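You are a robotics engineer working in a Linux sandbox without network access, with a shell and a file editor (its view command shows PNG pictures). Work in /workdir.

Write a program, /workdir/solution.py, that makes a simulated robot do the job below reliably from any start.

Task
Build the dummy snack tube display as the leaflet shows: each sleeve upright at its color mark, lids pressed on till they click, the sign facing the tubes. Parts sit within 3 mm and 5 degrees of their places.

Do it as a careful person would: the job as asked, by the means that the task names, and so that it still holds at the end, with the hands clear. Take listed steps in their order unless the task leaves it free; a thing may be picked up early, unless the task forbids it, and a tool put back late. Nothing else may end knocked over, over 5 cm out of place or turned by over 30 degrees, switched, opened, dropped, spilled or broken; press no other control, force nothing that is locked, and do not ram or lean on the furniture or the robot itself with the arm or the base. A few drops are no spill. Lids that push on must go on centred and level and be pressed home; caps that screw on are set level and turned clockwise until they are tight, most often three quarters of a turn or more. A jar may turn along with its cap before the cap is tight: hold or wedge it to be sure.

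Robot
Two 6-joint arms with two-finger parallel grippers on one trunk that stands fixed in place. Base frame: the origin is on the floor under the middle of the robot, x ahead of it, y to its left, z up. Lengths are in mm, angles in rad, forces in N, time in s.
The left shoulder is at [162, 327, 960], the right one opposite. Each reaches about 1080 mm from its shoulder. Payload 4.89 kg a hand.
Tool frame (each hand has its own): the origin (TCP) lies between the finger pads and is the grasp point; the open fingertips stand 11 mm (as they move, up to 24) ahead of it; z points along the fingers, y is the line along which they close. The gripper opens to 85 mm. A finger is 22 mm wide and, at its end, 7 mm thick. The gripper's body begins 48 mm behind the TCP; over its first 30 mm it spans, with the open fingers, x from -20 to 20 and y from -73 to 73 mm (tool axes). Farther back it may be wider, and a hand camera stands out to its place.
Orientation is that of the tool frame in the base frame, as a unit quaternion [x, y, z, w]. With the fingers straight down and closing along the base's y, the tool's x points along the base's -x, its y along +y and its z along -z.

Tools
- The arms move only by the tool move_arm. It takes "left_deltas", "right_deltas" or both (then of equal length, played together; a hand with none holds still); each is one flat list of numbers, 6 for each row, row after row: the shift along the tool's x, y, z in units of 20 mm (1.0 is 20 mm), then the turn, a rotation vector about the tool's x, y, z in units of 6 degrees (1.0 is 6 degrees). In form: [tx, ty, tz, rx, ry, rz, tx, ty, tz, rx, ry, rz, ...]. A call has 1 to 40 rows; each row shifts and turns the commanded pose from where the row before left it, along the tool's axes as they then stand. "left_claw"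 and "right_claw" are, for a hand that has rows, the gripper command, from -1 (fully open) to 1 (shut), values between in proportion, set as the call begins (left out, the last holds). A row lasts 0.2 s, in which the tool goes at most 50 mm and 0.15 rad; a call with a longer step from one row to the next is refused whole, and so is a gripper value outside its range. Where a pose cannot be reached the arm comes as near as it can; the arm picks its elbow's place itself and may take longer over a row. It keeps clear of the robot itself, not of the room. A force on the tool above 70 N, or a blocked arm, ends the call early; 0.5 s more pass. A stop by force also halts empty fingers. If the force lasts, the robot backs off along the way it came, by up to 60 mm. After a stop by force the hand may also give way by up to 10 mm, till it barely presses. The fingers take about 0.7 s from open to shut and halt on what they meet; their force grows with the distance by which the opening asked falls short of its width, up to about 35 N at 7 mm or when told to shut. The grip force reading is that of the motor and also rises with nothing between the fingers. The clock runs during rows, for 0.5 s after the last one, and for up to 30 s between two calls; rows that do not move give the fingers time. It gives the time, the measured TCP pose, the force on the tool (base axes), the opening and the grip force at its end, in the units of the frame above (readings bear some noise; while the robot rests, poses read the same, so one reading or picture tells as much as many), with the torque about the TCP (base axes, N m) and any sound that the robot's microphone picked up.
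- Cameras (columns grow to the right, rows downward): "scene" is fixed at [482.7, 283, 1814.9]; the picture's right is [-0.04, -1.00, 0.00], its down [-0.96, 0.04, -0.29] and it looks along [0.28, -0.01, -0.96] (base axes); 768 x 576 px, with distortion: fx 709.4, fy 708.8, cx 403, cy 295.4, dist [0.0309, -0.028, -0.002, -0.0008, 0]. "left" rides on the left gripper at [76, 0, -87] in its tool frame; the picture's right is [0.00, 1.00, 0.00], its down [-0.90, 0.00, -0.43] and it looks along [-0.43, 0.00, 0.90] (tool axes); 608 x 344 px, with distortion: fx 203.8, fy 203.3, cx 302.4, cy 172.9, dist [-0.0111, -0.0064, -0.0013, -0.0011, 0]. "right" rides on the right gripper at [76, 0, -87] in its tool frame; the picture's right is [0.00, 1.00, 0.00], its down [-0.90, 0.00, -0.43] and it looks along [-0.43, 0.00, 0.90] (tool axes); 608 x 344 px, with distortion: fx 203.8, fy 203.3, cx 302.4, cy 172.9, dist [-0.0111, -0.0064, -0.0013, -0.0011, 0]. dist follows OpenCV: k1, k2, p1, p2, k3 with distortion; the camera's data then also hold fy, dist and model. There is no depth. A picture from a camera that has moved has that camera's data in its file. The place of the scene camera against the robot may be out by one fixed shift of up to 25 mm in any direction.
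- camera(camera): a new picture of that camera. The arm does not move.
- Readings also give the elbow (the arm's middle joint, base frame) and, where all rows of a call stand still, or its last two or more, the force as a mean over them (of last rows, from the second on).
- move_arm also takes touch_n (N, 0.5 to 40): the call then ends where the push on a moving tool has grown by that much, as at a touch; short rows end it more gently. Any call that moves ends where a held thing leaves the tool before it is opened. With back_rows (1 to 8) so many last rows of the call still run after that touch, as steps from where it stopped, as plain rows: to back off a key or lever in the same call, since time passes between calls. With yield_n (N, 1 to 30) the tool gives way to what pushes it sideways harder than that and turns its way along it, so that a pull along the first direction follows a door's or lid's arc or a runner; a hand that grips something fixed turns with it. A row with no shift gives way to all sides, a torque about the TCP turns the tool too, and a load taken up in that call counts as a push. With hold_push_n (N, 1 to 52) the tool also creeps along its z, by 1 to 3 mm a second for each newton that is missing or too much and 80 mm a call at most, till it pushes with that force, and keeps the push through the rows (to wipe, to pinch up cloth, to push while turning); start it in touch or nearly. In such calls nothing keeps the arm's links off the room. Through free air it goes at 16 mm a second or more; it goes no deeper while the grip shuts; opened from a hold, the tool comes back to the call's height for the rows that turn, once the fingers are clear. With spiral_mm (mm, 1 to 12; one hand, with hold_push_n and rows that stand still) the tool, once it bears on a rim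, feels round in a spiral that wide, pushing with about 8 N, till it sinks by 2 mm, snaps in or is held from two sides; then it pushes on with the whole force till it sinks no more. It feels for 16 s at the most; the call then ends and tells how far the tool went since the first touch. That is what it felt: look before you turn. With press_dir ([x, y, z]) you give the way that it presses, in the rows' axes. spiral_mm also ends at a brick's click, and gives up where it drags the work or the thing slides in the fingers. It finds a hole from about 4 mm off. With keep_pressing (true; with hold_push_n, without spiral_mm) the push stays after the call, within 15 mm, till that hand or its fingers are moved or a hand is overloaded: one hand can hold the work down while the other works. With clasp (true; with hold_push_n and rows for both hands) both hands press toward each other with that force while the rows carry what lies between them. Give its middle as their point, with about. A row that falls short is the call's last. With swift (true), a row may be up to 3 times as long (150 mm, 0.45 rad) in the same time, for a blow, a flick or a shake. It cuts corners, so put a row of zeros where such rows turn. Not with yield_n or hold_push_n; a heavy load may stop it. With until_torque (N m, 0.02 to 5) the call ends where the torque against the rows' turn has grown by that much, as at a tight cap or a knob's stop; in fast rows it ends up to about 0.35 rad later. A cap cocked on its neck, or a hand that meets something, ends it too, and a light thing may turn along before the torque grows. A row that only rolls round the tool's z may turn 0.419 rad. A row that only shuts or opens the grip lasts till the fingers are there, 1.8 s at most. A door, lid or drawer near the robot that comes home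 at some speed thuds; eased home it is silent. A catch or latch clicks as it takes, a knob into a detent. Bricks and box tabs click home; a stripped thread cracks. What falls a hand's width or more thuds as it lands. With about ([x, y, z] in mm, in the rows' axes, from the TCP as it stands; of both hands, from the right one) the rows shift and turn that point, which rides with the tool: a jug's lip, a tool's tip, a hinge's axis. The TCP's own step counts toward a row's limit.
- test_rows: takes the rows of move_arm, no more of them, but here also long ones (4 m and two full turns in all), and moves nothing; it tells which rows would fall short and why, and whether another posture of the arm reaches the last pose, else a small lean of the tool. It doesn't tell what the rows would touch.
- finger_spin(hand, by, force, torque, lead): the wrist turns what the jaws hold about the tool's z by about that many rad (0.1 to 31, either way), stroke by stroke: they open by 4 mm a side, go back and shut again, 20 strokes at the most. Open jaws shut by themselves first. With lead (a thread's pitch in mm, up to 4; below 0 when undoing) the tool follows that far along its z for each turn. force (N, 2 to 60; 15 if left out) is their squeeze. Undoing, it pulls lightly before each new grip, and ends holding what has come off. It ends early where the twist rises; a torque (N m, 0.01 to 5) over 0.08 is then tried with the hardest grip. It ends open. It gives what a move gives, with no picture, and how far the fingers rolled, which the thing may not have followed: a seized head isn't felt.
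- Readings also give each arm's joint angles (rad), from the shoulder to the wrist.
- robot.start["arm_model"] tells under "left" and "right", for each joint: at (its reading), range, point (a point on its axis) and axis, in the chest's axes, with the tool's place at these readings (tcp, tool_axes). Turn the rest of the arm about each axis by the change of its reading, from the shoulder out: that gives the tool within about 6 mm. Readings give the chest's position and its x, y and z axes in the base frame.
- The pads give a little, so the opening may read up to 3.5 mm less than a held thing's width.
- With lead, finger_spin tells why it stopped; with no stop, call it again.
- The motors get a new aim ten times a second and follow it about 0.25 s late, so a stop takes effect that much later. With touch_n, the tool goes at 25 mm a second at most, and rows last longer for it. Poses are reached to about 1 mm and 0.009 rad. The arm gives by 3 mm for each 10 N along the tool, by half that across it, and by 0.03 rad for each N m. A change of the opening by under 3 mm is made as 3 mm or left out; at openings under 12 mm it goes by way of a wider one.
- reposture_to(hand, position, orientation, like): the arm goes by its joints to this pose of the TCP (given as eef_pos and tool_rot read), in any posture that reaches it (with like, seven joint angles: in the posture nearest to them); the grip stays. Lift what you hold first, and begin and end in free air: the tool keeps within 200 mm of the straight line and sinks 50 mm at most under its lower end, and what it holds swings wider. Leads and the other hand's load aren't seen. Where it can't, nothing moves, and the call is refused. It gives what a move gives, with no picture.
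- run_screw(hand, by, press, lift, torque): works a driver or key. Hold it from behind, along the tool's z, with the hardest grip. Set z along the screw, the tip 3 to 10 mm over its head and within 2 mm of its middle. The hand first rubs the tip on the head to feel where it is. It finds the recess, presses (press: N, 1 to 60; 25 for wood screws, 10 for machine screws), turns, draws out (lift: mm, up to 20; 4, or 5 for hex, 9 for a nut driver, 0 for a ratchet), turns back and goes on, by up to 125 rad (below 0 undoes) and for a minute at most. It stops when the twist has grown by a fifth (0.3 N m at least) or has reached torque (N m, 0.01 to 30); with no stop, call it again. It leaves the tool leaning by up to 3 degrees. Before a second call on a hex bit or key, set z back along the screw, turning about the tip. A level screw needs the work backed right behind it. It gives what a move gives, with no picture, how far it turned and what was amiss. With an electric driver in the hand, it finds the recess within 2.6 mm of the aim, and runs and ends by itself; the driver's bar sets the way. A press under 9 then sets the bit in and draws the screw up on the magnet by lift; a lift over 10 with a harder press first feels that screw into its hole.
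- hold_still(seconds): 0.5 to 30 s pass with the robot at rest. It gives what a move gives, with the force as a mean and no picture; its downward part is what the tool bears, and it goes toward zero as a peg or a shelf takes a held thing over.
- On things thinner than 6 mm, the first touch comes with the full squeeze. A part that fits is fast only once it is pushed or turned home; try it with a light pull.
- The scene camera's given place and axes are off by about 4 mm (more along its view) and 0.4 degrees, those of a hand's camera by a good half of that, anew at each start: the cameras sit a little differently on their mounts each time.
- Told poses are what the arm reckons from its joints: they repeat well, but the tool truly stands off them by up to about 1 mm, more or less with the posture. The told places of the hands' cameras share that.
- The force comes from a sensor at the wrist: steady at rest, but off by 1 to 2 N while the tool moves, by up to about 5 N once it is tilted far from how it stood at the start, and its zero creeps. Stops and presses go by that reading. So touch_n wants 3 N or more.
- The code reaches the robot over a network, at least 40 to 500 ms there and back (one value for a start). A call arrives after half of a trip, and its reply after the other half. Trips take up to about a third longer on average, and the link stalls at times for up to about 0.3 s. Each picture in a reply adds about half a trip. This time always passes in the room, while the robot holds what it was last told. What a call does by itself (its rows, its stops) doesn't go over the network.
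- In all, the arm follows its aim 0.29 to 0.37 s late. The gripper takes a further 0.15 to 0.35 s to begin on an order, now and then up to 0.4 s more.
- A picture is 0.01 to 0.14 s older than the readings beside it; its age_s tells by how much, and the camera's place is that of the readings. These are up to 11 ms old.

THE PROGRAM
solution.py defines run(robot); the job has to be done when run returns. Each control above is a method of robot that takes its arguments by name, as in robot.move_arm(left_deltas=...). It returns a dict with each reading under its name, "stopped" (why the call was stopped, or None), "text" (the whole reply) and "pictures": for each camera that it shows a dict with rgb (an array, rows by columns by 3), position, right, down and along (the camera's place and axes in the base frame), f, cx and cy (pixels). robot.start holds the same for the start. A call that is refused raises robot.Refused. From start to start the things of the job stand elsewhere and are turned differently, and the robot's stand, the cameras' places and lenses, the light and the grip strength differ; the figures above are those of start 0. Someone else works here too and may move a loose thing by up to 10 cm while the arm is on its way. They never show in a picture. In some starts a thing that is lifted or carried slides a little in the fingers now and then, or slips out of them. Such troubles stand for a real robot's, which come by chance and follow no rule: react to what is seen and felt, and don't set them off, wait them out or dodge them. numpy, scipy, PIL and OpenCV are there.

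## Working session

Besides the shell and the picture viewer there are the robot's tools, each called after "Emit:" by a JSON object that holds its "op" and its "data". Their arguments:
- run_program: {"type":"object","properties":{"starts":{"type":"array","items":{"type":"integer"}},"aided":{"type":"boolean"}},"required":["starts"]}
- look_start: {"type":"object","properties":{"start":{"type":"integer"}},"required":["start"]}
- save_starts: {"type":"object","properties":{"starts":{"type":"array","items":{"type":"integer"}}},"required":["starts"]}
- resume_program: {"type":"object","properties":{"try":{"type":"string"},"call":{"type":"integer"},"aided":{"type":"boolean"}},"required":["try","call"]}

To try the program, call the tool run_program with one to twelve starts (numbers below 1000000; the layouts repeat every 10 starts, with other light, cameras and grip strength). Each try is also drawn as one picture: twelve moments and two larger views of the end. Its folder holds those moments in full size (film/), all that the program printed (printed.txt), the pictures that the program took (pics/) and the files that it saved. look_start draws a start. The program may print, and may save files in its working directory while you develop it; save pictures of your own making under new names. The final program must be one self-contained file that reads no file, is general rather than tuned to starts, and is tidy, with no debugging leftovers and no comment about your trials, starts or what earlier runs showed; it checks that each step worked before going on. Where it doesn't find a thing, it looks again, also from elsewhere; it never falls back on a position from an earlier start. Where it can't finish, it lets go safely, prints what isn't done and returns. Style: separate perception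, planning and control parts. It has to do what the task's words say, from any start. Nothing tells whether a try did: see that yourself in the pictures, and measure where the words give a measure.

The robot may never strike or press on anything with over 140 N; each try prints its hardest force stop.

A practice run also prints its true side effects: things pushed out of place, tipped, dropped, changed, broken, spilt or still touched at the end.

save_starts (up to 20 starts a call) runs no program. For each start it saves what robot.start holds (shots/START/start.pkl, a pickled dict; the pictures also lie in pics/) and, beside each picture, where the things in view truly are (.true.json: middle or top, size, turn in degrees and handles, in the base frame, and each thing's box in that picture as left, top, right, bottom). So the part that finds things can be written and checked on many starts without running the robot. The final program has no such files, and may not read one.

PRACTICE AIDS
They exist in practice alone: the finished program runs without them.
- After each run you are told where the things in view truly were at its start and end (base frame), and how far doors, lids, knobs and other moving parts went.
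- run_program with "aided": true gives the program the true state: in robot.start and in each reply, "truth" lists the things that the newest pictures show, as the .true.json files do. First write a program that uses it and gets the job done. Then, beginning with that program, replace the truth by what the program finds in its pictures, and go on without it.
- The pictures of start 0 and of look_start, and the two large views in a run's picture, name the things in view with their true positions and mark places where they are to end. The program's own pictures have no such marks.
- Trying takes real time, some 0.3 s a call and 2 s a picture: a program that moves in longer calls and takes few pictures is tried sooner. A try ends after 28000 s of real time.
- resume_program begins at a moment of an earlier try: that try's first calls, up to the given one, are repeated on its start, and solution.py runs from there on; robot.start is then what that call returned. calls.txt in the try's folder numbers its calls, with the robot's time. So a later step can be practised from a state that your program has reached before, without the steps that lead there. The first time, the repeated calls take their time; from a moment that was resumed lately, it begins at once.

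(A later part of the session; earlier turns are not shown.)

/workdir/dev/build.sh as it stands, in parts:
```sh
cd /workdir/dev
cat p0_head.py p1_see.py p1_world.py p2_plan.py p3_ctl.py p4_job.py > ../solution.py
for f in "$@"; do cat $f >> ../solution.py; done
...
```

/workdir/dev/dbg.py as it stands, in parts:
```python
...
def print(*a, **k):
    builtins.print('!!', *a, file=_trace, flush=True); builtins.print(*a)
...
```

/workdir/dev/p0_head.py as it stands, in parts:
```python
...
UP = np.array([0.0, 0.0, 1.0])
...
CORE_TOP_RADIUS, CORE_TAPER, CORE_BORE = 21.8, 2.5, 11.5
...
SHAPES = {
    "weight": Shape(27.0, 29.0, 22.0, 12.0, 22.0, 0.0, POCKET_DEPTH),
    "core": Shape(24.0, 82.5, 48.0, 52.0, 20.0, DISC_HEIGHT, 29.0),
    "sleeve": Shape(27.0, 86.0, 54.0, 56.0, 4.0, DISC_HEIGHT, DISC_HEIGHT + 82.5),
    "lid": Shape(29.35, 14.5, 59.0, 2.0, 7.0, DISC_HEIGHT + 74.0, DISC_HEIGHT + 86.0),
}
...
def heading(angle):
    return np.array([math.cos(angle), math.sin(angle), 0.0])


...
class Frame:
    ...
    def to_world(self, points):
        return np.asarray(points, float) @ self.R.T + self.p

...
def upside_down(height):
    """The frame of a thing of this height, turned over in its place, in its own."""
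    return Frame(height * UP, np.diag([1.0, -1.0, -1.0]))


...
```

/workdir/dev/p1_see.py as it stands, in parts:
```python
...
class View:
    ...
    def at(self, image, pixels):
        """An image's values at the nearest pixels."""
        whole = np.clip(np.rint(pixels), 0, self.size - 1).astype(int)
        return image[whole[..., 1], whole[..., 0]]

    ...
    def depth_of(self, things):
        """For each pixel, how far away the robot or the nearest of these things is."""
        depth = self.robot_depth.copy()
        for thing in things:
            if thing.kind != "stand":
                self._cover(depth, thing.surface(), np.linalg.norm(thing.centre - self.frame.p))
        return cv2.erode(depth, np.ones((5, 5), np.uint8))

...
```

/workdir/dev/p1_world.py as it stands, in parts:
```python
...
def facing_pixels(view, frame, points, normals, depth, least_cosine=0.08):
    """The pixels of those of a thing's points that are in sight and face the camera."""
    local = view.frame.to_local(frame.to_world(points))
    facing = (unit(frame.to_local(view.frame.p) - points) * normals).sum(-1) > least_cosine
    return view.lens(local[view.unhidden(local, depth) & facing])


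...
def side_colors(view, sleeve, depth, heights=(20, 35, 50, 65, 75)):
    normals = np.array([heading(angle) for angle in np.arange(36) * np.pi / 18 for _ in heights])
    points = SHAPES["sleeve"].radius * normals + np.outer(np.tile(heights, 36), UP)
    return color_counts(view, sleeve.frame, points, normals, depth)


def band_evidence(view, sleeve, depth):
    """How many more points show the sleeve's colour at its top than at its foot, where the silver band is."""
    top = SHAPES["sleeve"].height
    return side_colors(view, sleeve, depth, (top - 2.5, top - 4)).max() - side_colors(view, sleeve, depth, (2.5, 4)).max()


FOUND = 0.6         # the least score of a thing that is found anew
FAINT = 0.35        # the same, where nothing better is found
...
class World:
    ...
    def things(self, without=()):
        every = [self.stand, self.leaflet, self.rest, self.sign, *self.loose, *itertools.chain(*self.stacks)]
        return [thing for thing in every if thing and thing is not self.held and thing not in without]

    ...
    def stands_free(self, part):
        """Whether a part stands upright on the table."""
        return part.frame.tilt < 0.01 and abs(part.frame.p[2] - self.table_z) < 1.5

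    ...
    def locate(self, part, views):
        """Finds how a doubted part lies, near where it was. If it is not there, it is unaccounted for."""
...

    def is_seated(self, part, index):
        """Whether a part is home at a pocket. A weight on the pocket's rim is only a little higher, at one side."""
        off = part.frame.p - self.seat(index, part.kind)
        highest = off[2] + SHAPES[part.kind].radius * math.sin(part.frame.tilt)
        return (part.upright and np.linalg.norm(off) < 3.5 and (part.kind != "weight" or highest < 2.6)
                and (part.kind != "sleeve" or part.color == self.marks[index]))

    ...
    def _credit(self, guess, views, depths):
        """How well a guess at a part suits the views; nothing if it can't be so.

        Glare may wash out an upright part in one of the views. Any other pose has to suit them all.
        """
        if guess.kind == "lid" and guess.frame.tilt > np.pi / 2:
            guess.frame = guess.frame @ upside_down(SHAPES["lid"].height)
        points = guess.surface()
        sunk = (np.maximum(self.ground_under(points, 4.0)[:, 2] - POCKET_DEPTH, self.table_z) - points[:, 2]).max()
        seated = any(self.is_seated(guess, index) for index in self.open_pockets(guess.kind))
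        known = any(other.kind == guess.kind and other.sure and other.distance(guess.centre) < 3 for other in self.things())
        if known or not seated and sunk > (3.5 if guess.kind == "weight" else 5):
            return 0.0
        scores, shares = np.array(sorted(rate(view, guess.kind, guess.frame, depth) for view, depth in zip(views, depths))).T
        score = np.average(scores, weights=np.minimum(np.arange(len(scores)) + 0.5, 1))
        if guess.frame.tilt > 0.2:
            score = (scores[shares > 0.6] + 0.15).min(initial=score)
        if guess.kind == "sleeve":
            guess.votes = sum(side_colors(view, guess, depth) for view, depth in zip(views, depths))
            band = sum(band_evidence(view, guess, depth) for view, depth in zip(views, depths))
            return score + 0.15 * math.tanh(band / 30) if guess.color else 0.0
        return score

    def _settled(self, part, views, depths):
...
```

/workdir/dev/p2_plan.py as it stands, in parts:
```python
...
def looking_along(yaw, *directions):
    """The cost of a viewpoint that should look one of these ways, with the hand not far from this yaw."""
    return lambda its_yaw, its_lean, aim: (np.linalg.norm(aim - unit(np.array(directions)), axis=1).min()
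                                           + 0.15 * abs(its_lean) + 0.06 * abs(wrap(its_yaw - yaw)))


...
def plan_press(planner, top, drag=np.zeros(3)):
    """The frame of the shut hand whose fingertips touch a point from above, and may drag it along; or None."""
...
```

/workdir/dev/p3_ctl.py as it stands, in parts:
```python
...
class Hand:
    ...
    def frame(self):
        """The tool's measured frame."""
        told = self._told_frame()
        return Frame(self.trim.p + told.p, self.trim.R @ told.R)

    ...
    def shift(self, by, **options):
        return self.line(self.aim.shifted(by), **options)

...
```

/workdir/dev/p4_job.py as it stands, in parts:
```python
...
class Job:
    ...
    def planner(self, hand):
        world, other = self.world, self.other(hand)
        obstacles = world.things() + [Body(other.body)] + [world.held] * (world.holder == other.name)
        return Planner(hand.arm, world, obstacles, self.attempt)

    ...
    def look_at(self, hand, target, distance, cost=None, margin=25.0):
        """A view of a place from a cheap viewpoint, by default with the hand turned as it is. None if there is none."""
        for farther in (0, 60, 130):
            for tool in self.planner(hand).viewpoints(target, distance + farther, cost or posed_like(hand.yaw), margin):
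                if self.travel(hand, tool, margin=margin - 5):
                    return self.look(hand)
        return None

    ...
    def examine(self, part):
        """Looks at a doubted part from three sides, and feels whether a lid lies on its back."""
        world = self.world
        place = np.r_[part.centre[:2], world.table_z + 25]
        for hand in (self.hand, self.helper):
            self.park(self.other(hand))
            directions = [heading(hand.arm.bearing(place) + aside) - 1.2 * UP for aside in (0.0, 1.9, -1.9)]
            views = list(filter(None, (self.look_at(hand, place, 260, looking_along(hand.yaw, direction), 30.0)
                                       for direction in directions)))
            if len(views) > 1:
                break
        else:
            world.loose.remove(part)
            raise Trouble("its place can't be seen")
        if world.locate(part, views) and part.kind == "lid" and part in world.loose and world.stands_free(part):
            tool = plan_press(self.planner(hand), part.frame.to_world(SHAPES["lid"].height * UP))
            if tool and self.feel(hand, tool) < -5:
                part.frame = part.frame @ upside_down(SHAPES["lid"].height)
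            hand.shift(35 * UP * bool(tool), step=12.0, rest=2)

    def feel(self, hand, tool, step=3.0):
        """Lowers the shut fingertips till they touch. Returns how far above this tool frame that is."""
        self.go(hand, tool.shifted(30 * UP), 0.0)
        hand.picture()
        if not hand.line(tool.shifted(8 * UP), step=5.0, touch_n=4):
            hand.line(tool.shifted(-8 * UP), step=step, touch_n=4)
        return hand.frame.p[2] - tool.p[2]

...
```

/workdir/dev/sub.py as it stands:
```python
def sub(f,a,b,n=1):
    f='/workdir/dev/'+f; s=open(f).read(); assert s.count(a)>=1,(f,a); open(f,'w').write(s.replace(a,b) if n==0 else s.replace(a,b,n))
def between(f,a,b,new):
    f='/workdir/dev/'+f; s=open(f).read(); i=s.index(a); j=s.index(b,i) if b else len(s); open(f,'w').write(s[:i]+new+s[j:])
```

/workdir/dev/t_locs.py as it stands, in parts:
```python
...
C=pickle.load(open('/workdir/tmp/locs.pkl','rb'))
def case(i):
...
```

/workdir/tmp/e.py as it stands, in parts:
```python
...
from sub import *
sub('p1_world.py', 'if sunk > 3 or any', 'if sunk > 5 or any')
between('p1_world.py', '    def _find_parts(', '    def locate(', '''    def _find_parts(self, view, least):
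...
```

```bash
cd /workdir/dev; python3 - <<'E'
from sub import *
between('p1_world.py','def band_evidence','FOUND = 0.6','''def end_evidence(view, part, depth):
    """How clearly a picture shows that a part lies this way round, not end for end; 1 or -1 is clear.

    A sleeve has a silver band round its foot, a core has a dark bore in its foot.
    """
    top, evidence = SHAPES[part.kind].height, 0.0
    if part.kind == "sleeve":
        at_top, at_foot = (side_colors(view, part, depth, heights).max() for heights in ((top - 2.5, top - 4), (2.5, 4)))
        evidence = (at_top - at_foot) / 30
    ring = np.array([heading(angle) for angle in np.arange(12) * np.pi / 6])
    for z, side in ((0.0, -1), (top, 1)) if part.kind == "core" else ():
        middle, rim = (view.at(view.rgb, facing_pixels(view, part.frame, radius * ring + z * UP, side * UP, depth, 0.2))
                       for radius in (CORE_BORE - 6, CORE_BORE + 6))
        if min(len(middle), len(rim)) > 8:
            evidence += side * math.tanh((middle.mean() / (rim.mean() + 1) - 0.86) / 0.1)
    return evidence


''')
sub('p1_world.py','''            guess.votes = sum(side_colors(view, guess, depth) for view, depth in zip(views, depths))
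            band = sum(band_evidence(view, guess, depth) for view, depth in zip(views, depths))
            return score + 0.15 * math.tanh(band / 30) if guess.color else 0.0
        return score
''','''            guess.votes = sum(side_colors(view, guess, depth) for view, depth in zip(views, depths))
            if guess.color is None:
                return 0.0
        return score + 0.15 * math.tanh(sum(end_evidence(view, guess, depth) for view, depth in zip(views, depths)))
''')
sub('p1_world.py','''    def is_seated(self, part, index):''','''    def check_ends(self, part, views):
        """Turns a part's frame end for end if the views show it so. Tells whether they are clear about that."""
        evidence = sum(end_evidence(view, part, view.depth_of(self.things([part]))) for view in views)
        if evidence < 0:
            part.frame = part.frame @ upside_down(SHAPES[part.kind].height)
        return abs(evidence) > 0.6

    def is_seated(self, part, index):''')
between('p4_job.py','        if world.locate(part, views) and part.kind == "lid"','    def feel(','''        if not world.locate(part, views) or part not in world.loose:
            return
        if part.kind == "core" and not part.upright and not world.check_ends(part, views):
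            ways = [side * part.frame.R[:, 2] - 0.7 * UP for side in (-1, 1)]
            views.append(self.look_at(hand, part.centre, 240, looking_along(hand.yaw, *ways), 30.0))
            world.check_ends(part, filter(None, views))
        if part.kind == "lid" and world.stands_free(part):
            tool = plan_press(self.planner(hand), part.frame.to_world(SHAPES["lid"].height * UP))
            if tool and self.feel(hand, tool) < -5:
                part.frame = part.frame @ upside_down(SHAPES["lid"].height)
            hand.shift(35 * UP * bool(tool), step=12.0, rest=2)

''')
sub('p4_job.py','"""Looks at a doubted part from three sides, and feels whether a lid lies on its back."""','"""Looks at a doubted part from three sides, at the end of a fallen core, and feels whether a lid is on its back."""')
E
cat > t_bore.py <<'E'
exec(open('/workdir/dev/t_locs.py').read().split("if __name__")[0])
def go(i):
    if not any(f' {k} ' in C[i]['line'] for k in sys.argv[1].split(',')): return None
    w,views,part,T=case(i)
    ok=w.locate(part,views)
    tr=min(T,key=lambda t:np.linalg.norm(part.centre-t['centre'])) if T else None
    return f"{i} {part.kind[:2]} {ok} t{np.degrees(part.frame.tilt):.0f}/{tr and tr['tilt']} e{np.linalg.norm(part.centre-tr['centre']) if tr else -1:.0f} "+' '.join('%.1f'%end_evidence(v,part,v.depth_of(w.things([part]))) for v in views)
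with multiprocessing.Pool(2) as p:
    for l in p.imap(go,range(len(C))):
        if l: print(l,end=' | ',flush=True)
E
timeout 575 python3 t_bore.py core,sleeve
```

```text
0 co True t0/0 e2 0.9 0.8 0.9 | 4 co True t0/0 e1 0.8 0.8 0.9 | 5 co True t0/0 e1 0.8 0.8 0.8 | 38 sl True t0/0 e2 0.8 0.9 0.9 | 41 sl True t0/0 e0 0.8 0.6 0.8 | 42 co True t0/0 e1 0.9 0.4 0.9 | 43 sl True t0/0 e1 0.9 0.8 0.8 | 44 sl False t0/0 e355 0.0 0.3 0.1 | 45 sl True t0/0 e2 0.8 0.7 0.5 | 46 sl True t0/0 e2 0.8 0.7 0.6 | 47 sl False t0/0 e257 0.0 -0.2 0.1 | 48 sl True t0/0 e2 0.8 0.7 0.5 | 49 sl True t0/0 e1 0.9 0.8 0.9 | 50 sl True t0/0 e1 0.8 0.4 0.6 | 51 sl True t0/0 e2 0.8 0.8 0.9 | 52 sl True t0/0 e2 0.9 0.9 0.7 | 53 sl True t0/0 e2 0.9 0.8 0.7 | 54 sl True t0/0 e2 0.8 0.8 0.8 | 55 sl True t0/0 e2 0.8 0.8 0.7 | 56 sl True t0/0 e2 0.8 0.8 0.9 | 67 sl True t0/0 e2 0.9 0.9 0.8 | 68 sl True t0/0 e2 0.9 0.8 0.9 | 69 sl True t108/108 e2 0.9 0.9 0.8 | 70 sl False t90/108 e398 0.0 0.0 0.0 | 71 sl False t90/108 e356 0.0 0.0 0.0 | 72 sl False t90/108 e327 0.0 0.0 0.0 | 73 sl False t90/108 e220 0.0 0.0 0.0 | 74 sl False t90/108 e301 0.0 0.0 0.0 | 75 sl True t0/0 e2 1.0 0.9 0.9 | 85 co False t0/90 e205 1.0 0.8 -0.3 | 86 co True t90/90 e2 0.0 0.0 0.0 | 87 co True t90/90 e2 0.0 0.0 0.0 | 88 co True t90/90 e2 0.0 0.0 0.0 | 89 co True t90/90 e2 0.0 0.0 -0.9 | 90 co True t90/90 e2 1.0 0.0 0.7 | 91 co True t0/0 e2 0.9 0.9 0.8 | 92 sl False t0/90 e213 0.0 0.0 0.5 | 93 sl True t90/90 e3 1.0 1.0 1.0 | 94 sl True t0/0 e2 1.0 0.9 0.8 | 95 sl True t0/0 e2 0.8 0.8 0.2 | 99 co True t90/90 e1 0.0 1.0 0.0 | 100 co True t0/0 e1 0.9 0.9 0.9 | 101 co True t0/0 e1 0.9 0.8 0.8 | 102 sl True t0/0 e1 0.8 0.6 0.2 | 103 sl True t0/0 e1 0.9 0.9 0.8 | 105 co True t0/0 e1 0.8 0.9 0.8 | 106 co True t0/0 e1 0.8 0.8 0.9 | 111 co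 True t0/0 e2 0.9 0.9 0.9 | 112 sl True t0/0 e2 0.8 0.9 0.8 | 113 sl True t0/0 e2 0.7 0.7 0.7 | 118 co True t0/0 e2 0.9 0.9 0.9 | 119 sl True t0/0 e1 1.0 1.0 0.9 | 120 sl True t0/0 e1 1.0 0.9 0.8 | 122 co True t90/90 e1 1.0 0.0 0.0 | 123 co True t90/90 e1 0.0 0.9 1.0 | 124 co True t0/0 e1 0.9 0.9 0.9 | 125 sl True t0/0 e1 0.8 0.8 0.7 | 138 co True t90/90 e3 -0.7 -1.0 0.0 | 139 co True t90/90 e1 0.0 1.0 0.0 | 140 co True t90/90 e1 0.0 1.0 0.0 | 141 co True t90/90 e1 0.0 1.0 0.0 | 142 co True t90/90 e1 0.0 1.0 0.0 | 143 co True t90/90 e1 0.0 1.0 0.0 | 144 co True t90/90 e1 0.0 1.0 0.0 | 145 co True t90/90 e1 0.0 1.0 0.0 | 150 sl True t0/0 e1 0.9 0.9 0.7 | 153 co True t0/0 e1 0.8 0.8 0.9 | 156 co True t90/90 e2 0.9 1.0 0.9 | 157 co True t180/180 e2 1.0 1.0 1.0 | 158 co True t90/90 e2 0.9 0.9 0.0 | 159 co True t0/0 e2 0.9 0.9 0.9 | 160 co True t0/0 e2 0.9 0.9 0.9 | 161 sl True t0/0 e1 0.9 0.9 0.8 | 167 co True t18/19 e1 0.9 0.9 0.0 | 168 co True t0/0 e1 0.9 0.9 0.9 | 169 co True t0/0 e1 0.8 0.9 0.9 | 170 sl True t0/0 e1 0.8 0.7 0.7 | 173 co True t0/0 e1 0.8 0.9 0.9 | 174 co True t0/0 e1 0.9 0.8 0.9 | 175 co True t180/180 e1 1.0 1.0 1.0 | 176 co True t90/90 e1 0.8 0.0 0.0 | 177 co True t180/180 e0 1.0 1.0 1.0 | 178 co True t90/90 e1 0.0 1.0 0.0 | 179 co True t180/180 e0 1.0 1.0 1.0 | 180 co True t180/180 e1 1.0 1.0 1.0 | 
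```

```bash
cd /workdir; cat dev/p2_plan.py
```

```text
# ======================================================================================
# Planning
# ======================================================================================

FLIP = np.diag([-1.0, 1.0, -1.0])


def tool_frames(poses):
    """Places and axes for rows of (x, y, z, yaw, lean, roll).

    With all angles zero the fingers point down and the hand's camera looks along +x. The lean
    is about the closing line: above zero it lowers the camera, below zero it raises it.
    """
    poses = np.atleast_2d(poses)
    axes = Rotation.from_euler("ZYX", poses[:, 3:] * [1, -1, 1]).as_matrix() @ FLIP
    return poses[:, :3], axes


def tool_frame(place, yaw, lean=0.0, roll=0.0):
    places, axes = tool_frames(np.r_[place, yaw, lean, roll])
    return Frame(places[0], axes[0])


def tool_pose(frame):
    axes = frame.R @ FLIP
    return np.r_[frame.p, math.atan2(axes[1, 0], axes[0, 0]), math.asin(np.clip(axes[2, 0], -1, 1)),
                 math.atan2(axes[2, 1], axes[2, 2])]


LINK_RADII = np.array([50.0, 66.0, 66.0, 66.0, 50.0, 50.0, 50.0, 75.0])


class Arm:
    """Kinematics of one arm in its elbow-up posture; the left arm mirrors the right one."""

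    def __init__(self, name, start):
        model = start["arm_model"][name]
        point, axis = np.array(model["point"]), np.array(model["axis"])
        across = axis[1]
        wrist = point[6] + axis[6] * ((point[5] - point[6]) @ axis[6])

        def span(a, b):
            return np.linalg.norm(b - a - across * ((b - a) @ across))

        self.name = name
        self.mount = np.array(start["chest position"]) + point[0]
        self.mirror = np.array([1.0, -np.sign(point[0][1]), 1.0])
        self.upper, self.fore = span(point[1], point[3]), span(point[3], point[4])
        self.longest = self.upper + self.fore - 4.0
        self.offset = abs((wrist - point[0]) @ across)
        self.link = np.linalg.norm(wrist - point[5])
        self.tool = np.linalg.norm(np.array(model["tcp"]) - wrist)
        self.roll_limit = model["range"][6][1]

    def solve(self, places, axes):
        """For each pose: the reach to spare (mm; below zero it fails), the last joint, the links."""
        z, x = axes[:, :, 2] * self.mirror, axes[:, :, 0] * self.mirror
        wrist = (places - self.mount) * self.mirror - self.tool * z
        far = np.maximum(np.hypot(wrist[:, 0], wrist[:, 1]), self.offset + 1)
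        swing = np.arctan2(wrist[:, 1], wrist[:, 0]) - np.arcsin(self.offset / far)
        out = np.stack([np.cos(swing), np.sin(swing), 0 * swing], 1)
        across = np.cross(UP, out)
        link = unit(np.cross(z, across))
        knee = wrist - self.link * link
        hinge = knee - self.offset * across
        r, h = (hinge * out).sum(1), hinge[:, 2]
        span = np.hypot(r, h)
        bend = np.arccos(np.clip((span ** 2 + self.upper ** 2 - self.fore ** 2) / (2 * span * self.upper), -1, 1))
        rise = np.arctan2(h, r) + bend
        elbow = self.upper * (np.cos(rise)[:, None] * out + np.sin(rise)[:, None] * UP)
        roll = np.arctan2(-(np.cross(z, link) * x).sum(1), -(link * x).sum(1))
        spare = np.minimum.reduce([
            self.longest - span, span - 230.0, r - 120.0,
            500 * (self.roll_limit - 0.07 - np.abs(roll)),
            500 * (0.85 - np.abs((z * across).sum(1))),
            500 * (1.3 - np.abs(swing))])
        links = np.stack([wrist + 55 * z, wrist, knee, hinge, 0.75 * hinge + 0.25 * elbow,
                          0.5 * (hinge + elbow), 0.25 * hinge + 0.75 * elbow, elbow], 1)
        return spare, roll, links * self.mirror + self.mount

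    def body(self, tool, opening):
        """The arm and its hand as balls in the base frame."""
        links = np.vstack([self.solve(tool.p[None], tool.R[None])[2][0], self.mount])
        along = np.linspace(0, len(links) - 1, 41)
        columns = [np.interp(along, np.arange(len(links)), column) for column in (*links.T, np.r_[LINK_RADII, 70.0])]
        return np.vstack([np.stack(columns, 1), tool.carry(hand_balls(opening))])

    def parked(self, bearing=0.6, distance=380.0):
        """A tool frame high and near the mount, swung outward by the bearing."""
        return tool_frame(self.mount + distance * heading(-bearing * self.mirror[1]) + 140 * UP, 0.0)

    def bearing(self, place):
        return math.atan2(place[1] - self.mount[1], place[0] - self.mount[0])

    def to_polar(self, pose):
        """(distance, bearing, z, yaw, lean, roll) about the mount, the yaw as the wrist can reach it."""
        distance, bearing = math.dist(pose[:2], self.mount[:2]), self.bearing(pose)
        roll = self.solve(*tool_frames(pose))[1][0]
        middle = bearing - self.mirror[1] * roll
        return np.r_[distance, bearing, pose[2], middle + wrap(pose[3] - middle), pose[4:]]

    def from_polar(self, polar):
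        poses = np.array(np.atleast_2d(polar), float)
        distance, bearing = poses[:, 0].copy(), poses[:, 1].copy()
        poses[:, 0] = self.mount[0] + distance * np.cos(bearing)
        poses[:, 1] = self.mount[1] + distance * np.sin(bearing)
        return poses


def part_balls(kind):
    """A part as balls in its own frame."""
    if kind == "sign":
        points = np.r_[grid(np.linspace(-96, 96, 13), [0], [4]), grid(np.linspace(-96, 96, 7), [0], (35, 70, 105, 140, 176))]
        return np.c_[points, np.full(len(points), 4.0)]
    shape = SHAPES[kind]
    levels = np.linspace(5, shape.height - 5, 4) if shape.height > 40 else [5.0]
    points = [(shape.radius - 5) * heading(angle) + z * UP for angle in np.arange(10) * np.pi / 5 for z in levels]
    return np.c_[points + [5 * UP], np.full(len(points) + 1, 5.5)]


@dataclass(eq=False)
class Body:
    """Balls (x, y, z, radius) in the base frame that are in an arm's way."""
    balls: np.ndarray

    def surface(self):
        return np.r_[self.balls[:, :3] - self.balls[:, 3:], self.balls[:, :3] + self.balls[:, 3:]]

    def distance(self, points):
        """With some room to spare, as the robot keeps its arms well apart."""
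        return (cdist(points, self.balls[:, :3]) - 1.4 * self.balls[:, 3]).min(1) - 5.0


FAR = 45.0          # gaps beyond this are not told apart
YAWS = np.radians(np.arange(0, 360, 10))
CAMERA_AIM = unit(np.array([-0.25, 0.0, 0.97]))     # the middle of what the fingers leave free


def arches(a, b):
    """Ways between two polar poses that go up, across and down; the later ones turn the hand near the mount."""
    for distance, z in itertools.product((None, 520.0, 400.0), max(a[2], b[2]) + np.arange(50, 260, 40)):
        rise, fall = ([end, np.r_[end[:2], z, end[3:]]] + [np.r_[distance, end[1], z, end[3], 0, 0]] * bool(distance)
                      for end in (a, b))
        yield rise + fall[::-1]


def cheapest_route(points, costs, passable):
    """The points on a route from the first to the second. Only the legs of the likeliest routes are checked."""
    checked = np.zeros(costs.shape, bool)
    for _ in range(300):
        before = dijkstra(costs, indices=1, return_predecessors=True)[1]
        if before[0] < 0:
            break
        route = [0]
        while route[-1] != 1:
            route.append(before[route[-1]])
        for i, j in zip(route, route[1:]):
            if not checked[i, j] and not passable(points[[i, j]]):
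                costs[i, j] = costs[j, i] = 0
                break
            checked[i, j] = checked[j, i] = True
        else:
            return list(points[route])
    return None


class Planner:
    """Checks poses and finds ways for one arm among obstacles. From a step's third attempt on, its choices vary."""

    def __init__(self, arm, world, obstacles, attempt=0):
        self.arm, self.world, self.attempt = arm, world, attempt
        self.obstacles = {thing: (thing.surface().min(0), thing.surface().max(0)) for thing in obstacles}
        self.random = np.random.default_rng(attempt)

    def without(self, *things):
        return Planner(self.arm, self.world, [thing for thing in self.obstacles if thing not in things], self.attempt)

    def whim(self, count):
        return np.clip(self.attempt - 1, 0, 3) * self.random.random(count)

    def check(self, places, axes, balls):
        """For each pose: the reach to spare, the least gap to any thing, and each ball's height over the table."""
        spare, _, links = self.arm.solve(places, axes)
        centres = np.concatenate([np.einsum("nij,bj->nbi", axes, balls[:, :3]) + places[:, None], links], 1)
        radii = np.broadcast_to(np.r_[balls[:, 3], LINK_RADII], centres.shape[:2])
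        heights = centres[..., 2] - radii - self.world.table_z
        low, high = centres - (radii + FAR)[..., None], centres + (radii + FAR)[..., None]
        least, most = low.min((0, 1)), high.max((0, 1))
        gaps = np.full(radii.shape, FAR)
        for thing, (thing_low, thing_high) in self.obstacles.items():
            if (least < thing_high).all() and (most > thing_low).all():
                near = ((low < thing_high) & (high > thing_low)).all(-1)
                gaps[near] = np.minimum(gaps[near], thing.distance(centres[near]) - radii[near])
        return spare, gaps.min(1), heights

    def rate(self, choices, balls):
        """For each choice, a list of tool frames: the least reach to spare and the least gap.

        The fingertips may come down to the table.
        """
        frames = list(itertools.chain(*choices))
        spare, gaps, heights = self.check(np.array([f.p for f in frames]), np.array([f.R for f in frames]), balls)
        heights[:, :len(balls)] += 12.0 * (balls[:, 3] <= 4)
        gaps = np.minimum(gaps, heights.min(1))
        return spare.reshape(len(choices), -1).min(1), gaps.reshape(len(choices), -1).min(1)

    def sees(self, eye, target):
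        """Whether nothing stands between a place and the surroundings of a target."""
        line = np.linspace(eye, target + 45 * unit(eye - target), 40)
        return all(thing.distance(line).min() > 6 for thing in self.obstacles)

    def _sample(self, corners, step):
        """Poses along polar corners; each corner comes twice, so that the arm does not cut it."""
        pieces = []
        for a, b in zip(corners, corners[1:]):
            change = np.abs(b - a)
            length = np.linalg.norm([change[0], change[1] * max(a[0], b[0]), change[2]])
            count = max(1, math.ceil(max(length / step, np.linalg.norm(change[3:]) / min(0.125, step / 200))))
            pieces.append(np.linspace(a, b, count + 1))
        return self.arm.from_polar(self._within_reach(np.vstack(pieces)))

    def _within_reach(self, polar):
        """Draws polar poses in toward the mount as far as the arm's length asks."""
        polar = np.array(polar)
        for _ in range(4):
            links = self.arm.solve(*tool_frames(self.arm.from_polar(polar)))[2]
            beyond = np.linalg.norm(links[:, 3] - self.arm.mount, axis=1) - self.arm.longest
            if beyond.max() <= -0.2:
                break
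            polar[:, 0] -= np.where(beyond > -0.2, 1.1 * (beyond + 0.5), 0)
        return polar

    def _waypoints(self, a, b, lowest):
        """Polar poses through which a way from a to b may lead."""
        random = np.random.default_rng(self.attempt)
        top = max(a[2], b[2])
        points = []
        for end in (a, b):
            for z in {a[2], b[2], top + 30, top + 70, top + 130, top + 200}:
                points += [np.r_[distance, end[1], z, turned[3:]] for turned in (a, b)
                           for distance in (end[0], end[0] - 130, 470.0)]
        for share in random.uniform(-0.1, 1.1, 260):
            point = a + share * (b - a)
            point[3:] = (a + np.clip(share + random.normal(0, 0.3), 0, 1) * (b - a))[3:]
            point[:2] += random.normal(0, (90, 0.12))
            point[2] = random.choice([lowest, lowest + 24, random.uniform(lowest, top + 120)])
            point[3] += random.normal(0, 0.25)
            point[4] *= random.choice([1.0, 1.0, 0.5, 0.0])
            points.append(point)
        return self._within_reach(points)

    def way(self, start, goal, balls, margin, floor, keep_low=False):
        """Polar corners of a free way between two tool frames, or None.

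        All balls stay the floor's height over the table. With keep_low the way rather leads round
        things than over them, so that a part that slips out has not far to fall.
        """
        a, b = self.arm.to_polar(tool_pose(start)), self.arm.to_polar(tool_pose(goal))
        ends = np.array([start.p, goal.p])
        end_spare, end_gaps, end_heights = self.check(ends, np.array([start.R, goal.R]), balls)
        end_heights = end_heights.min(1)

        def free(poses):
            places, axes = tool_frames(poses)
            spare, gaps, heights = self.check(places, axes, balls)
            away = np.linalg.norm(places[:, None] - ends, axis=-1)
            return ((spare >= np.minimum(0, (end_spare - 0.5 + 0.1 * away).min(1)))
                    & (gaps >= np.minimum(margin, (end_gaps - 1 + 0.2 * away).min(1)))
                    & (heights.min(1) >= np.minimum(floor, (end_heights - 1 + 0.5 * away).min(1))))

        def passable(corners):
            poses = self._sample(corners, 12.0)
            return free(poses).all() and np.abs(np.diff(self.arm.solve(*tool_frames(poses))[1])).max() < 1

        if not keep_low and passable([a, b]):
            return [a, b]
        lowest = (ends[:, 2] - end_heights).max() + floor + 4
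        points = self._waypoints(a, b, lowest)
        points = np.vstack([a, b, points[free(self.arm.from_polar(points))]])

        def lengths(some):
            poses = self.arm.from_polar(some) * [1, 1, 1, 90, 120, 120]
            dearness = 1 + keep_low * np.clip((poses[:, 2] - lowest) / 35, 0, 3)
            return cdist(poses, poses) * (dearness[:, None] + dearness) / 2

        short_legs = cheapest_route(points, lengths(points) ** 2 + 3000, passable)
        if short_legs:
            points = np.array([a, b] + short_legs[1:-1])
            return cheapest_route(points, lengths(points) + 25, passable) or short_legs
        return next(filter(passable, arches(a, b)), None)

    def frames_along(self, corners, step):
        return [Frame(p, R) for p, R in zip(*tool_frames(self._sample(corners, step)))][1:]

    def viewpoints(self, target, distance, cost, margin):
        """The three cheapest tool frames from which the hand's camera has a free view of a target."""
        angles = grid(YAWS, np.arange(-5, 5) * 0.2, [0])
        axes = tool_frames(np.c_[np.zeros_like(angles), angles])[1]
        places = target - axes @ (HAND_CAMERA.p + distance * CAMERA_AIM)
        spare, gaps, heights = self.check(places, axes, hand_balls(85.0))
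        good = np.flatnonzero((spare > 12) & (gaps >= margin) & (heights.min(1) > self.world.headroom()))
        costs = [cost(*angles[i, :2], axes[i] @ CAMERA_AIM) for i in good] + 0.3 * self.whim(len(good))
        tools = (Frame(places[i], axes[i]) for i in good[costs.argsort()])
< truncated lines 305-430 >
...rees, cost, end) for degrees, cost in {**LEAN_COSTS, **STEEP_LEAN_COSTS}.items()
            for shape, end in ((SHAPES[kind], ORIGIN), (foot, upside_down(foot.height)))]


def giving_costs(planner, grasp, goals, drop):
    """The tool's frames over some goals of a part, and what it costs to let go of the part at each."""
    tools = [goal @ grasp.frame for goal in goals]
    choices = [[tool, tool.shifted((drop + HOVER) * UP), backed(tool, 25), backed(tool, 60)] for tool in tools]
    return [choice[1] for choice in choices], planner.costs(choices, hand_balls(grasp.width + 12), 2.0)


def turning_costs(arm, starts, ends):
    yaws = [np.array([arm.to_polar(tool_pose(tool))[3] for tool in tools]) for tools in (starts, ends)]
    return 3.0 * np.abs(yaws[0][:, None] - yaws[1])


def ways_to_take(planner, part, grasps):
    """For each grasp that can be had: it, its frames all round the part's axis, and the opening and cost for each."""
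    arm, world, planner = planner.arm, planner.world, planner.without(part)
    rise = clear_height(world, part)
    for grasp in grasps:
        spun = [standing(0, 0, 0, yaw) @ grasp.frame for yaw in YAWS]
        picks = [part.frame @ frame for frame in spun]
        choices = [[pick, backed(pick, 20), backed(pick, 45), look_pose(world, pick), lift_pose(arm, pick, rise)]
                   for pick in picks]
        openings = np.array([min(grasp.width + 24, 85), grasp.width + 10])
        costs = np.array([planner.costs(choices, hand_balls(opening), 3.0) for opening in openings]) + [[0], [12]]
        if np.isfinite(costs).any():
            costs += [20.0 * (not planner.sees(pick.to_world(HAND_CAMERA.p), part.centre)) + 60 * abs(pick.R[2, 1])
                      for pick in picks]
            yield grasp, spun, openings[costs.argmin(0)], grasp.cost + costs.min(0)


def plan_move(planner, part, takings, goals, drop=0.0, beneath=()):
    """A move that brings a round part to one of some frames, which it meets the drop's height before it is there."""
    planner, at_goal, moves = planner.without(part), planner.without(part, *beneath), []
    for grasp, spun, openings, taking in takings:
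        hovers, giving = giving_costs(at_goal, grasp, goals, drop)
        if np.isinf(giving).all():
            continue
        costs = taking[:, None] + giving + turning_costs(planner.arm, [part.frame @ frame for frame in spun], hovers)
        for _ in range(2):
            i, j = np.unravel_index(costs.argmin(), costs.shape)
            if np.isfinite(costs[i, j]):
                moves.append(Move(part, replace(grasp, frame=spun[i]), openings[i], hovers[j], costs[i, j]))
                costs[np.abs(wrap(YAWS - YAWS[i])) < 0.6] = np.inf
        if moves and min(move.cost for move in moves) < grasp.cost + 25:
            move = first_with_way(planner, moves)
            if move:
                return move
            moves = []
    return first_with_way(planner, moves)


def pairings(world, kind):
    """The (part, pocket)s that may come next, those with short ways first."""
    pairs = [(part, index) for part in world.loose for index in world.open_pockets(kind)
             if part.kind == kind and (kind != "sleeve" or part.color == world.marks[index])]
    along = world.stand.frame.R[:, 0]
    return sorted(pairs, key=lambda pair: world.stand.distance(pair[0].centre) + 40 * (pair[1] != 1)
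                  + 0.3 * abs((pair[0].centre - world.pocket(pair[1])) @ along))


def plan_seating(planner, kind):
    """The pocket that gets a part of this kind next and the move that brings it there, or None."""
    world, shape = planner.world, SHAPES[kind]
    for part, index in pairings(world, kind):
        goals = [standing(*world.seat(index, kind), yaw) for yaw in YAWS]
        takings = ways_to_take(planner, part, seating_grasps(kind))
        move = plan_move(planner, part, takings, goals, shape.entry - shape.seat, world.stacks[index])
        if move:
            return index, move
    return None


def free_places(world, thing, arms, least_room=56.0):
    """Places on the table with room for a thing, well within some arms' reach, the nearest first."""
    hull = cv2.convexHull(np.array(world.trodden)[:, :2].astype(np.float32))
    places = np.array([p for p in world.ground(25.0) if cv2.pointPolygonTest(hull, (p[0], p[1]), False) >= 0])
    places[:, 2] = world.table_z
    room = np.min([other.distance(places + z * UP) for other in world.things([thing]) for z in (8, 80)], axis=0)
    far = np.max([np.linalg.norm((places - arm.mount)[:, :2], axis=1) for arm in arms], axis=0)
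    costs = np.linalg.norm(places - thing.centre, axis=1) + 5 * np.maximum(120 - room, 0) + 3 * np.maximum(far - 760, 0)
    costs[(room < least_room) | (far > 920)] = np.inf
    chosen = []
    while len(chosen) < 5 and np.isfinite(costs.min()):
        chosen.append(places[costs.argmin()])
        costs[np.linalg.norm(places - chosen[-1], axis=1) < 80] = np.inf
    return chosen


def table_goals(world, part, arms):
    """Lists of frames in which to leave a part on the table for the first of the arms, the best first.

    Where a flat part can't be set upright, it is left tilted so that it falls upright, if need be from just
    over the table. Failing that, a part is laid down elsewhere, a tall one with its top toward the arm.
    """
    places = free_places(world, part, arms)
    for (degrees, height), place in itertools.product(WAYS_TO_LEAVE[part.kind], places):
        if degrees >= 90 and math.dist(place[:2], part.centre[:2]) < 70:
            continue
        toward = arms[0].bearing(place) + np.pi / 2
        yaws = toward + (np.linspace(-0.6, 0.6, 5) if degrees == 90 else YAWS[::2] if degrees else YAWS)
        yield [resting(part.kind, place + height * UP, yaw, math.radians(degrees)) @ standing(0, 0, 0, spin)
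               for yaw in yaws for spin in ((np.pi / 2, -np.pi / 2) if degrees else (0.0,))]


def plan_relocation(planner, part, main_arm):
    """A move that leaves a part where the main arm has it easier, or None."""
    takings = list(ways_to_take(planner, part, all_grasps(part.kind)))
    moves = (plan_move(planner, part, takings, goals) for goals in table_goals(planner.world, part, (main_arm, planner.arm)))
    return next(filter(None, moves), None)


def neighbours(world, part):
    """The loose parts that may hem a part in, the nearest first."""
    gaps = {other: other.distance(part.surface()).min() for other in world.loose if other is not part}
    return sorted((other for other in gaps if gaps[other] < 35), key=gaps.get)


def plan_setting_down(planner, part, grasp, start):
    """The tool's frame over a free place for the part that it holds, or None."""
    closing = grasp.frame.R[:, 1]
    square = replace(grasp, frame=standing(0, 0, 0, math.atan2(closing[0], closing[1])) @ grasp.frame)
    for goals in table_goals(planner.world, part, (planner.arm,)):
        hovers, costs = giving_costs(planner, square, goals, 0.0)
        costs += 5 * turning_costs(planner.arm, [start], hovers)[0]
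        if np.isfinite(costs.min()) and carrying_way(planner, part, grasp, start, hovers[costs.argmin()]):
            return hovers[costs.argmin()]
    return None


def plan_press(planner, top, drag=np.zeros(3)):
    """The frame of the shut hand whose fingertips touch a point from above, and may drag it along; or None."""
    best = (np.inf, None)
    for degrees in (0, -10, 10, -20, 20, -30, 30, -45, 45):
        lean = math.radians(degrees)
        tip = np.array([11.0 * np.sign(lean), 0.0, fingertip_reach(0.0)])
        tools = [tool_frame(np.zeros(3), yaw, lean) for yaw in YAWS]
        tools = [tool.shifted(top - tool.R @ tip) for tool in tools]
        costs = planner.costs([[tool.shifted(height * UP + share * drag) for height in (10, 40) for share in (0, 1)]
                               for tool in tools], hand_balls(0.0), 4.0)
        rolls = planner.arm.solve(np.array([tool.p for tool in tools]), np.array([tool.R for tool in tools]))[1]
        costs += abs(degrees) + np.abs(rolls) + 0.3 * np.abs([tool.R[:, 1] @ drag for tool in tools])
        if costs.min() < best[0]:
            best = (costs.min(), tools[costs.argmin()])
    return best[1]


def plan_drag(planner, part):
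    """The shut hand's frame on top of a part and a shift that rolls or slides the part into the open, or None."""
    points = part.frame.to_world(part_balls(part.kind)[:, :3])

    def crowding(shift):
        gaps = [thing.distance(points + share * shift) for thing in planner.world.things([part]) for share in (0.5, 1)]
        far = math.dist((part.centre + shift)[:2], planner.arm.mount[:2])
        return np.exp(-np.maximum(gaps, -5) / 12).sum() + 0.1 * max(far - 800, 0)

    for shift in sorted((DRAG * heading(yaw) for yaw in YAWS[::2]), key=crowding)[:5]:
        plumb = part.centre - shift / 5 + np.outer(np.arange(50), UP)
        tool = plan_press(planner, plumb[part.distance(plumb) < 1].max(0), shift)
        if tool:
            return tool, shift
    return None


# ---- moving the sign

SIGN_TILT = math.radians(5)     # within its plane, so that one corner finds the slot first
SIGN_INSET = 6.0                # of that corner from its place along the slot
SIGN_OPENING = 40.0
STEADYING_OPENING = 24.0
STEADYING_WIDTH = 62.0          # the opening that would take the same room as the strokes do
PAD = np.array([0.0, 0.0, 9.0])     # the middle of the shut pads, in the tool frame


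def sign_grasps():
    """Grips of the top edge near one of its ends."""
    grasps, sign, balls = [], Thing("sign", ORIGIN), hand_balls(3.0)
    for end, offset, facing, degrees in itertools.product((-1, 1), (70, 86, 50, 25), (1, -1), range(-60, 61, 10)):
        tool = tool_frame(np.zeros(3), 0.0 if end * facing > 0 else np.pi, math.radians(degrees))
        tool = tool.shifted(np.array([end * offset, 0, SIGN_HEIGHT - 17]) - tool.R @ PAD)
        body = tool.carry(balls[balls[:, 2] < -55])
        if (sign.distance(body[:, :3]) - body[:, 3]).min() > 8:
            cost = 0.4 * abs(degrees) + 0.3 * abs(offset - 70) + 8 * (facing < 0)
            grasps.append(Grasp(tool, BOXES["sign"][1], BOXES["sign"][1], cost))
    return grasps


def between_pads(grip):
    """The sign's frame in the tool's, once the fingers have pressed it flat between them."""
    normal = grip.R[:, 1]
    flat = turn(np.cross(normal, [0, np.sign(normal[1]), 0])) @ grip.R
    return Frame(PAD - flat @ (grip.to_local(PAD) * [1, 0, 1]), flat)


def near_corner(grasp_frame):
    """The sign's lower corner at the end at which it is gripped, in its own frame."""
    return np.array([math.copysign(SIGN_HALF, grasp_frame.to_world(PAD)[0]), 0.0, 0.0])


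def sign_entry(slot, corner, height):
    """The sign's frame, tilted, with a corner over the slot at a height above the stand."""
    end = np.sign(corner[0])
    return slot.turned(end * SIGN_TILT * slot.R[:, 1], slot.to_world(corner)).shifted(
        (SLOT_DEPTH + height) * UP - end * SIGN_INSET * slot.R[:, 0])


def sign_taking_costs(planner, frame, grasps, rise):
    picks = [frame @ grasp.frame for grasp in grasps]
    choices = [[pick, backed(pick, 50), lift_pose(planner.arm, pick, rise)] for pick in picks]
    return planner.costs(choices, hand_balls(SIGN_OPENING), 6.0) + [grasp.cost for grasp in grasps]


def slotting_costs(planner, grasps):
    """The tool's frames over the slot, and what it costs to put the sign into it, for each grasp."""
    slot = planner.world.slot()
    choices = [[slot @ grasp.frame, backed(slot @ grasp.frame, 50), slot.shifted(12 * UP) @ grasp.frame,
                sign_entry(slot, near_corner(grasp.frame), HOVER) @ grasp.frame] for grasp in grasps]
    return [choice[-1] for choice in choices], planner.costs(choices, hand_balls(STEADYING_WIDTH), 5.0)


def plan_sign(planner):
    """A move that takes the upright sign from where it is to over the slot, or None."""
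    sign, grasps = planner.world.sign, sign_grasps()
    planner = planner.without(sign)
    alone = planner.without(*(body for body in planner.obstacles if isinstance(body, Body)))
    hovers, costs = slotting_costs(alone, grasps)
    costs += sign_taking_costs(planner, sign.frame, grasps, clear_height(planner.world, sign))
    return first_with_way(alone, [Move(sign, grasp, SIGN_OPENING, hover, cost)
                                  for grasp, hover, cost in zip(grasps, hovers, costs) if np.isfinite(cost)])


def plan_handover(giver, taker):
    """The giver's move that brings the sign to where the taker can grip its other end, or None."""
    world, grasps = giver.world, np.array([grasp for grasp in sign_grasps() if abs(grasp.frame.to_world(PAD)[0]) > 60])
    sign, giver, taker = world.sign, giver.without(world.sign), taker.without(world.sign)
    first_costs = sign_taking_costs(giver, sign.frame, grasps, clear_height(world, sign))
    last_costs = slotting_costs(taker, grasps)[1]
    firsts, lasts = grasps[np.isfinite(first_costs)], grasps[np.isfinite(last_costs)]
    same_end = np.outer(*([near_corner(grasp.frame)[0] for grasp in some] for some in (firsts, lasts))) > 0
    moves = []
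    for place, yaw in itertools.product(free_places(world, sign, (giver.arm, taker.arm), 30.0), YAWS[::2]):
        meeting = standing(*place + 25 * UP, yaw)
        room = min(thing.distance(meeting.carry(part_balls("sign"))[:, :3]).min() for thing in world.things([sign]))
        if room < 25 or same_end.all():
            continue
        giving = sign_taking_costs(giver, meeting, firsts, 0.0) + first_costs[np.isfinite(first_costs)]
        taking = sign_taking_costs(taker, meeting, lasts, LIFT) + last_costs[np.isfinite(last_costs)]
        costs = np.where(same_end, np.inf, giving[:, None] + taking) + max(70 - room, 0)
        for i, j in zip(*np.unravel_index(np.argsort(costs, None)[:min(np.isfinite(costs).sum(), 30)], costs.shape)):
            hover, other = meeting @ firsts[i].frame, taker.arm.body(meeting @ lasts[j].frame, SIGN_OPENING)
            if (Body(giver.arm.body(hover, SIGN_OPENING)).distance(other[:, :3]) - 1.4 * other[:, 3]).min() > 25:
                moves.append(Move(sign, firsts[i], SIGN_OPENING, hover, costs[i, j]))
                break
    return first_with_way(giver, moves)


def steadying_strokes(slot, tool, opening):
    """For open fingers astride the sign in its slot: where to go across the slot, and how far a row.

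    The slot has play, in which the sign may lean either way. One finger tips it back as far as it
    goes, which brings its foot to the front wall; the other then slowly raises it to that wall.
    """
    gap = (opening - BOXES["sign"][1]) / 2
    tips = slot.to_local(tool.to_world(grid((-11, 11), [0], [fingertip_reach(opening)])))
    back, front = gap + 0.45 + (tips[:, 2].min() - SLOT_DEPTH) * math.radians(3.3), -gap - 1.5
    return [(back - 3, 1.5), (back, 1.0), (back - 3, 1.0), (front + 13, 3.0), (front + 7, 1.0), (front, 0.5),
            (front + 2, 0.5), (0.0, 3.0)]
```

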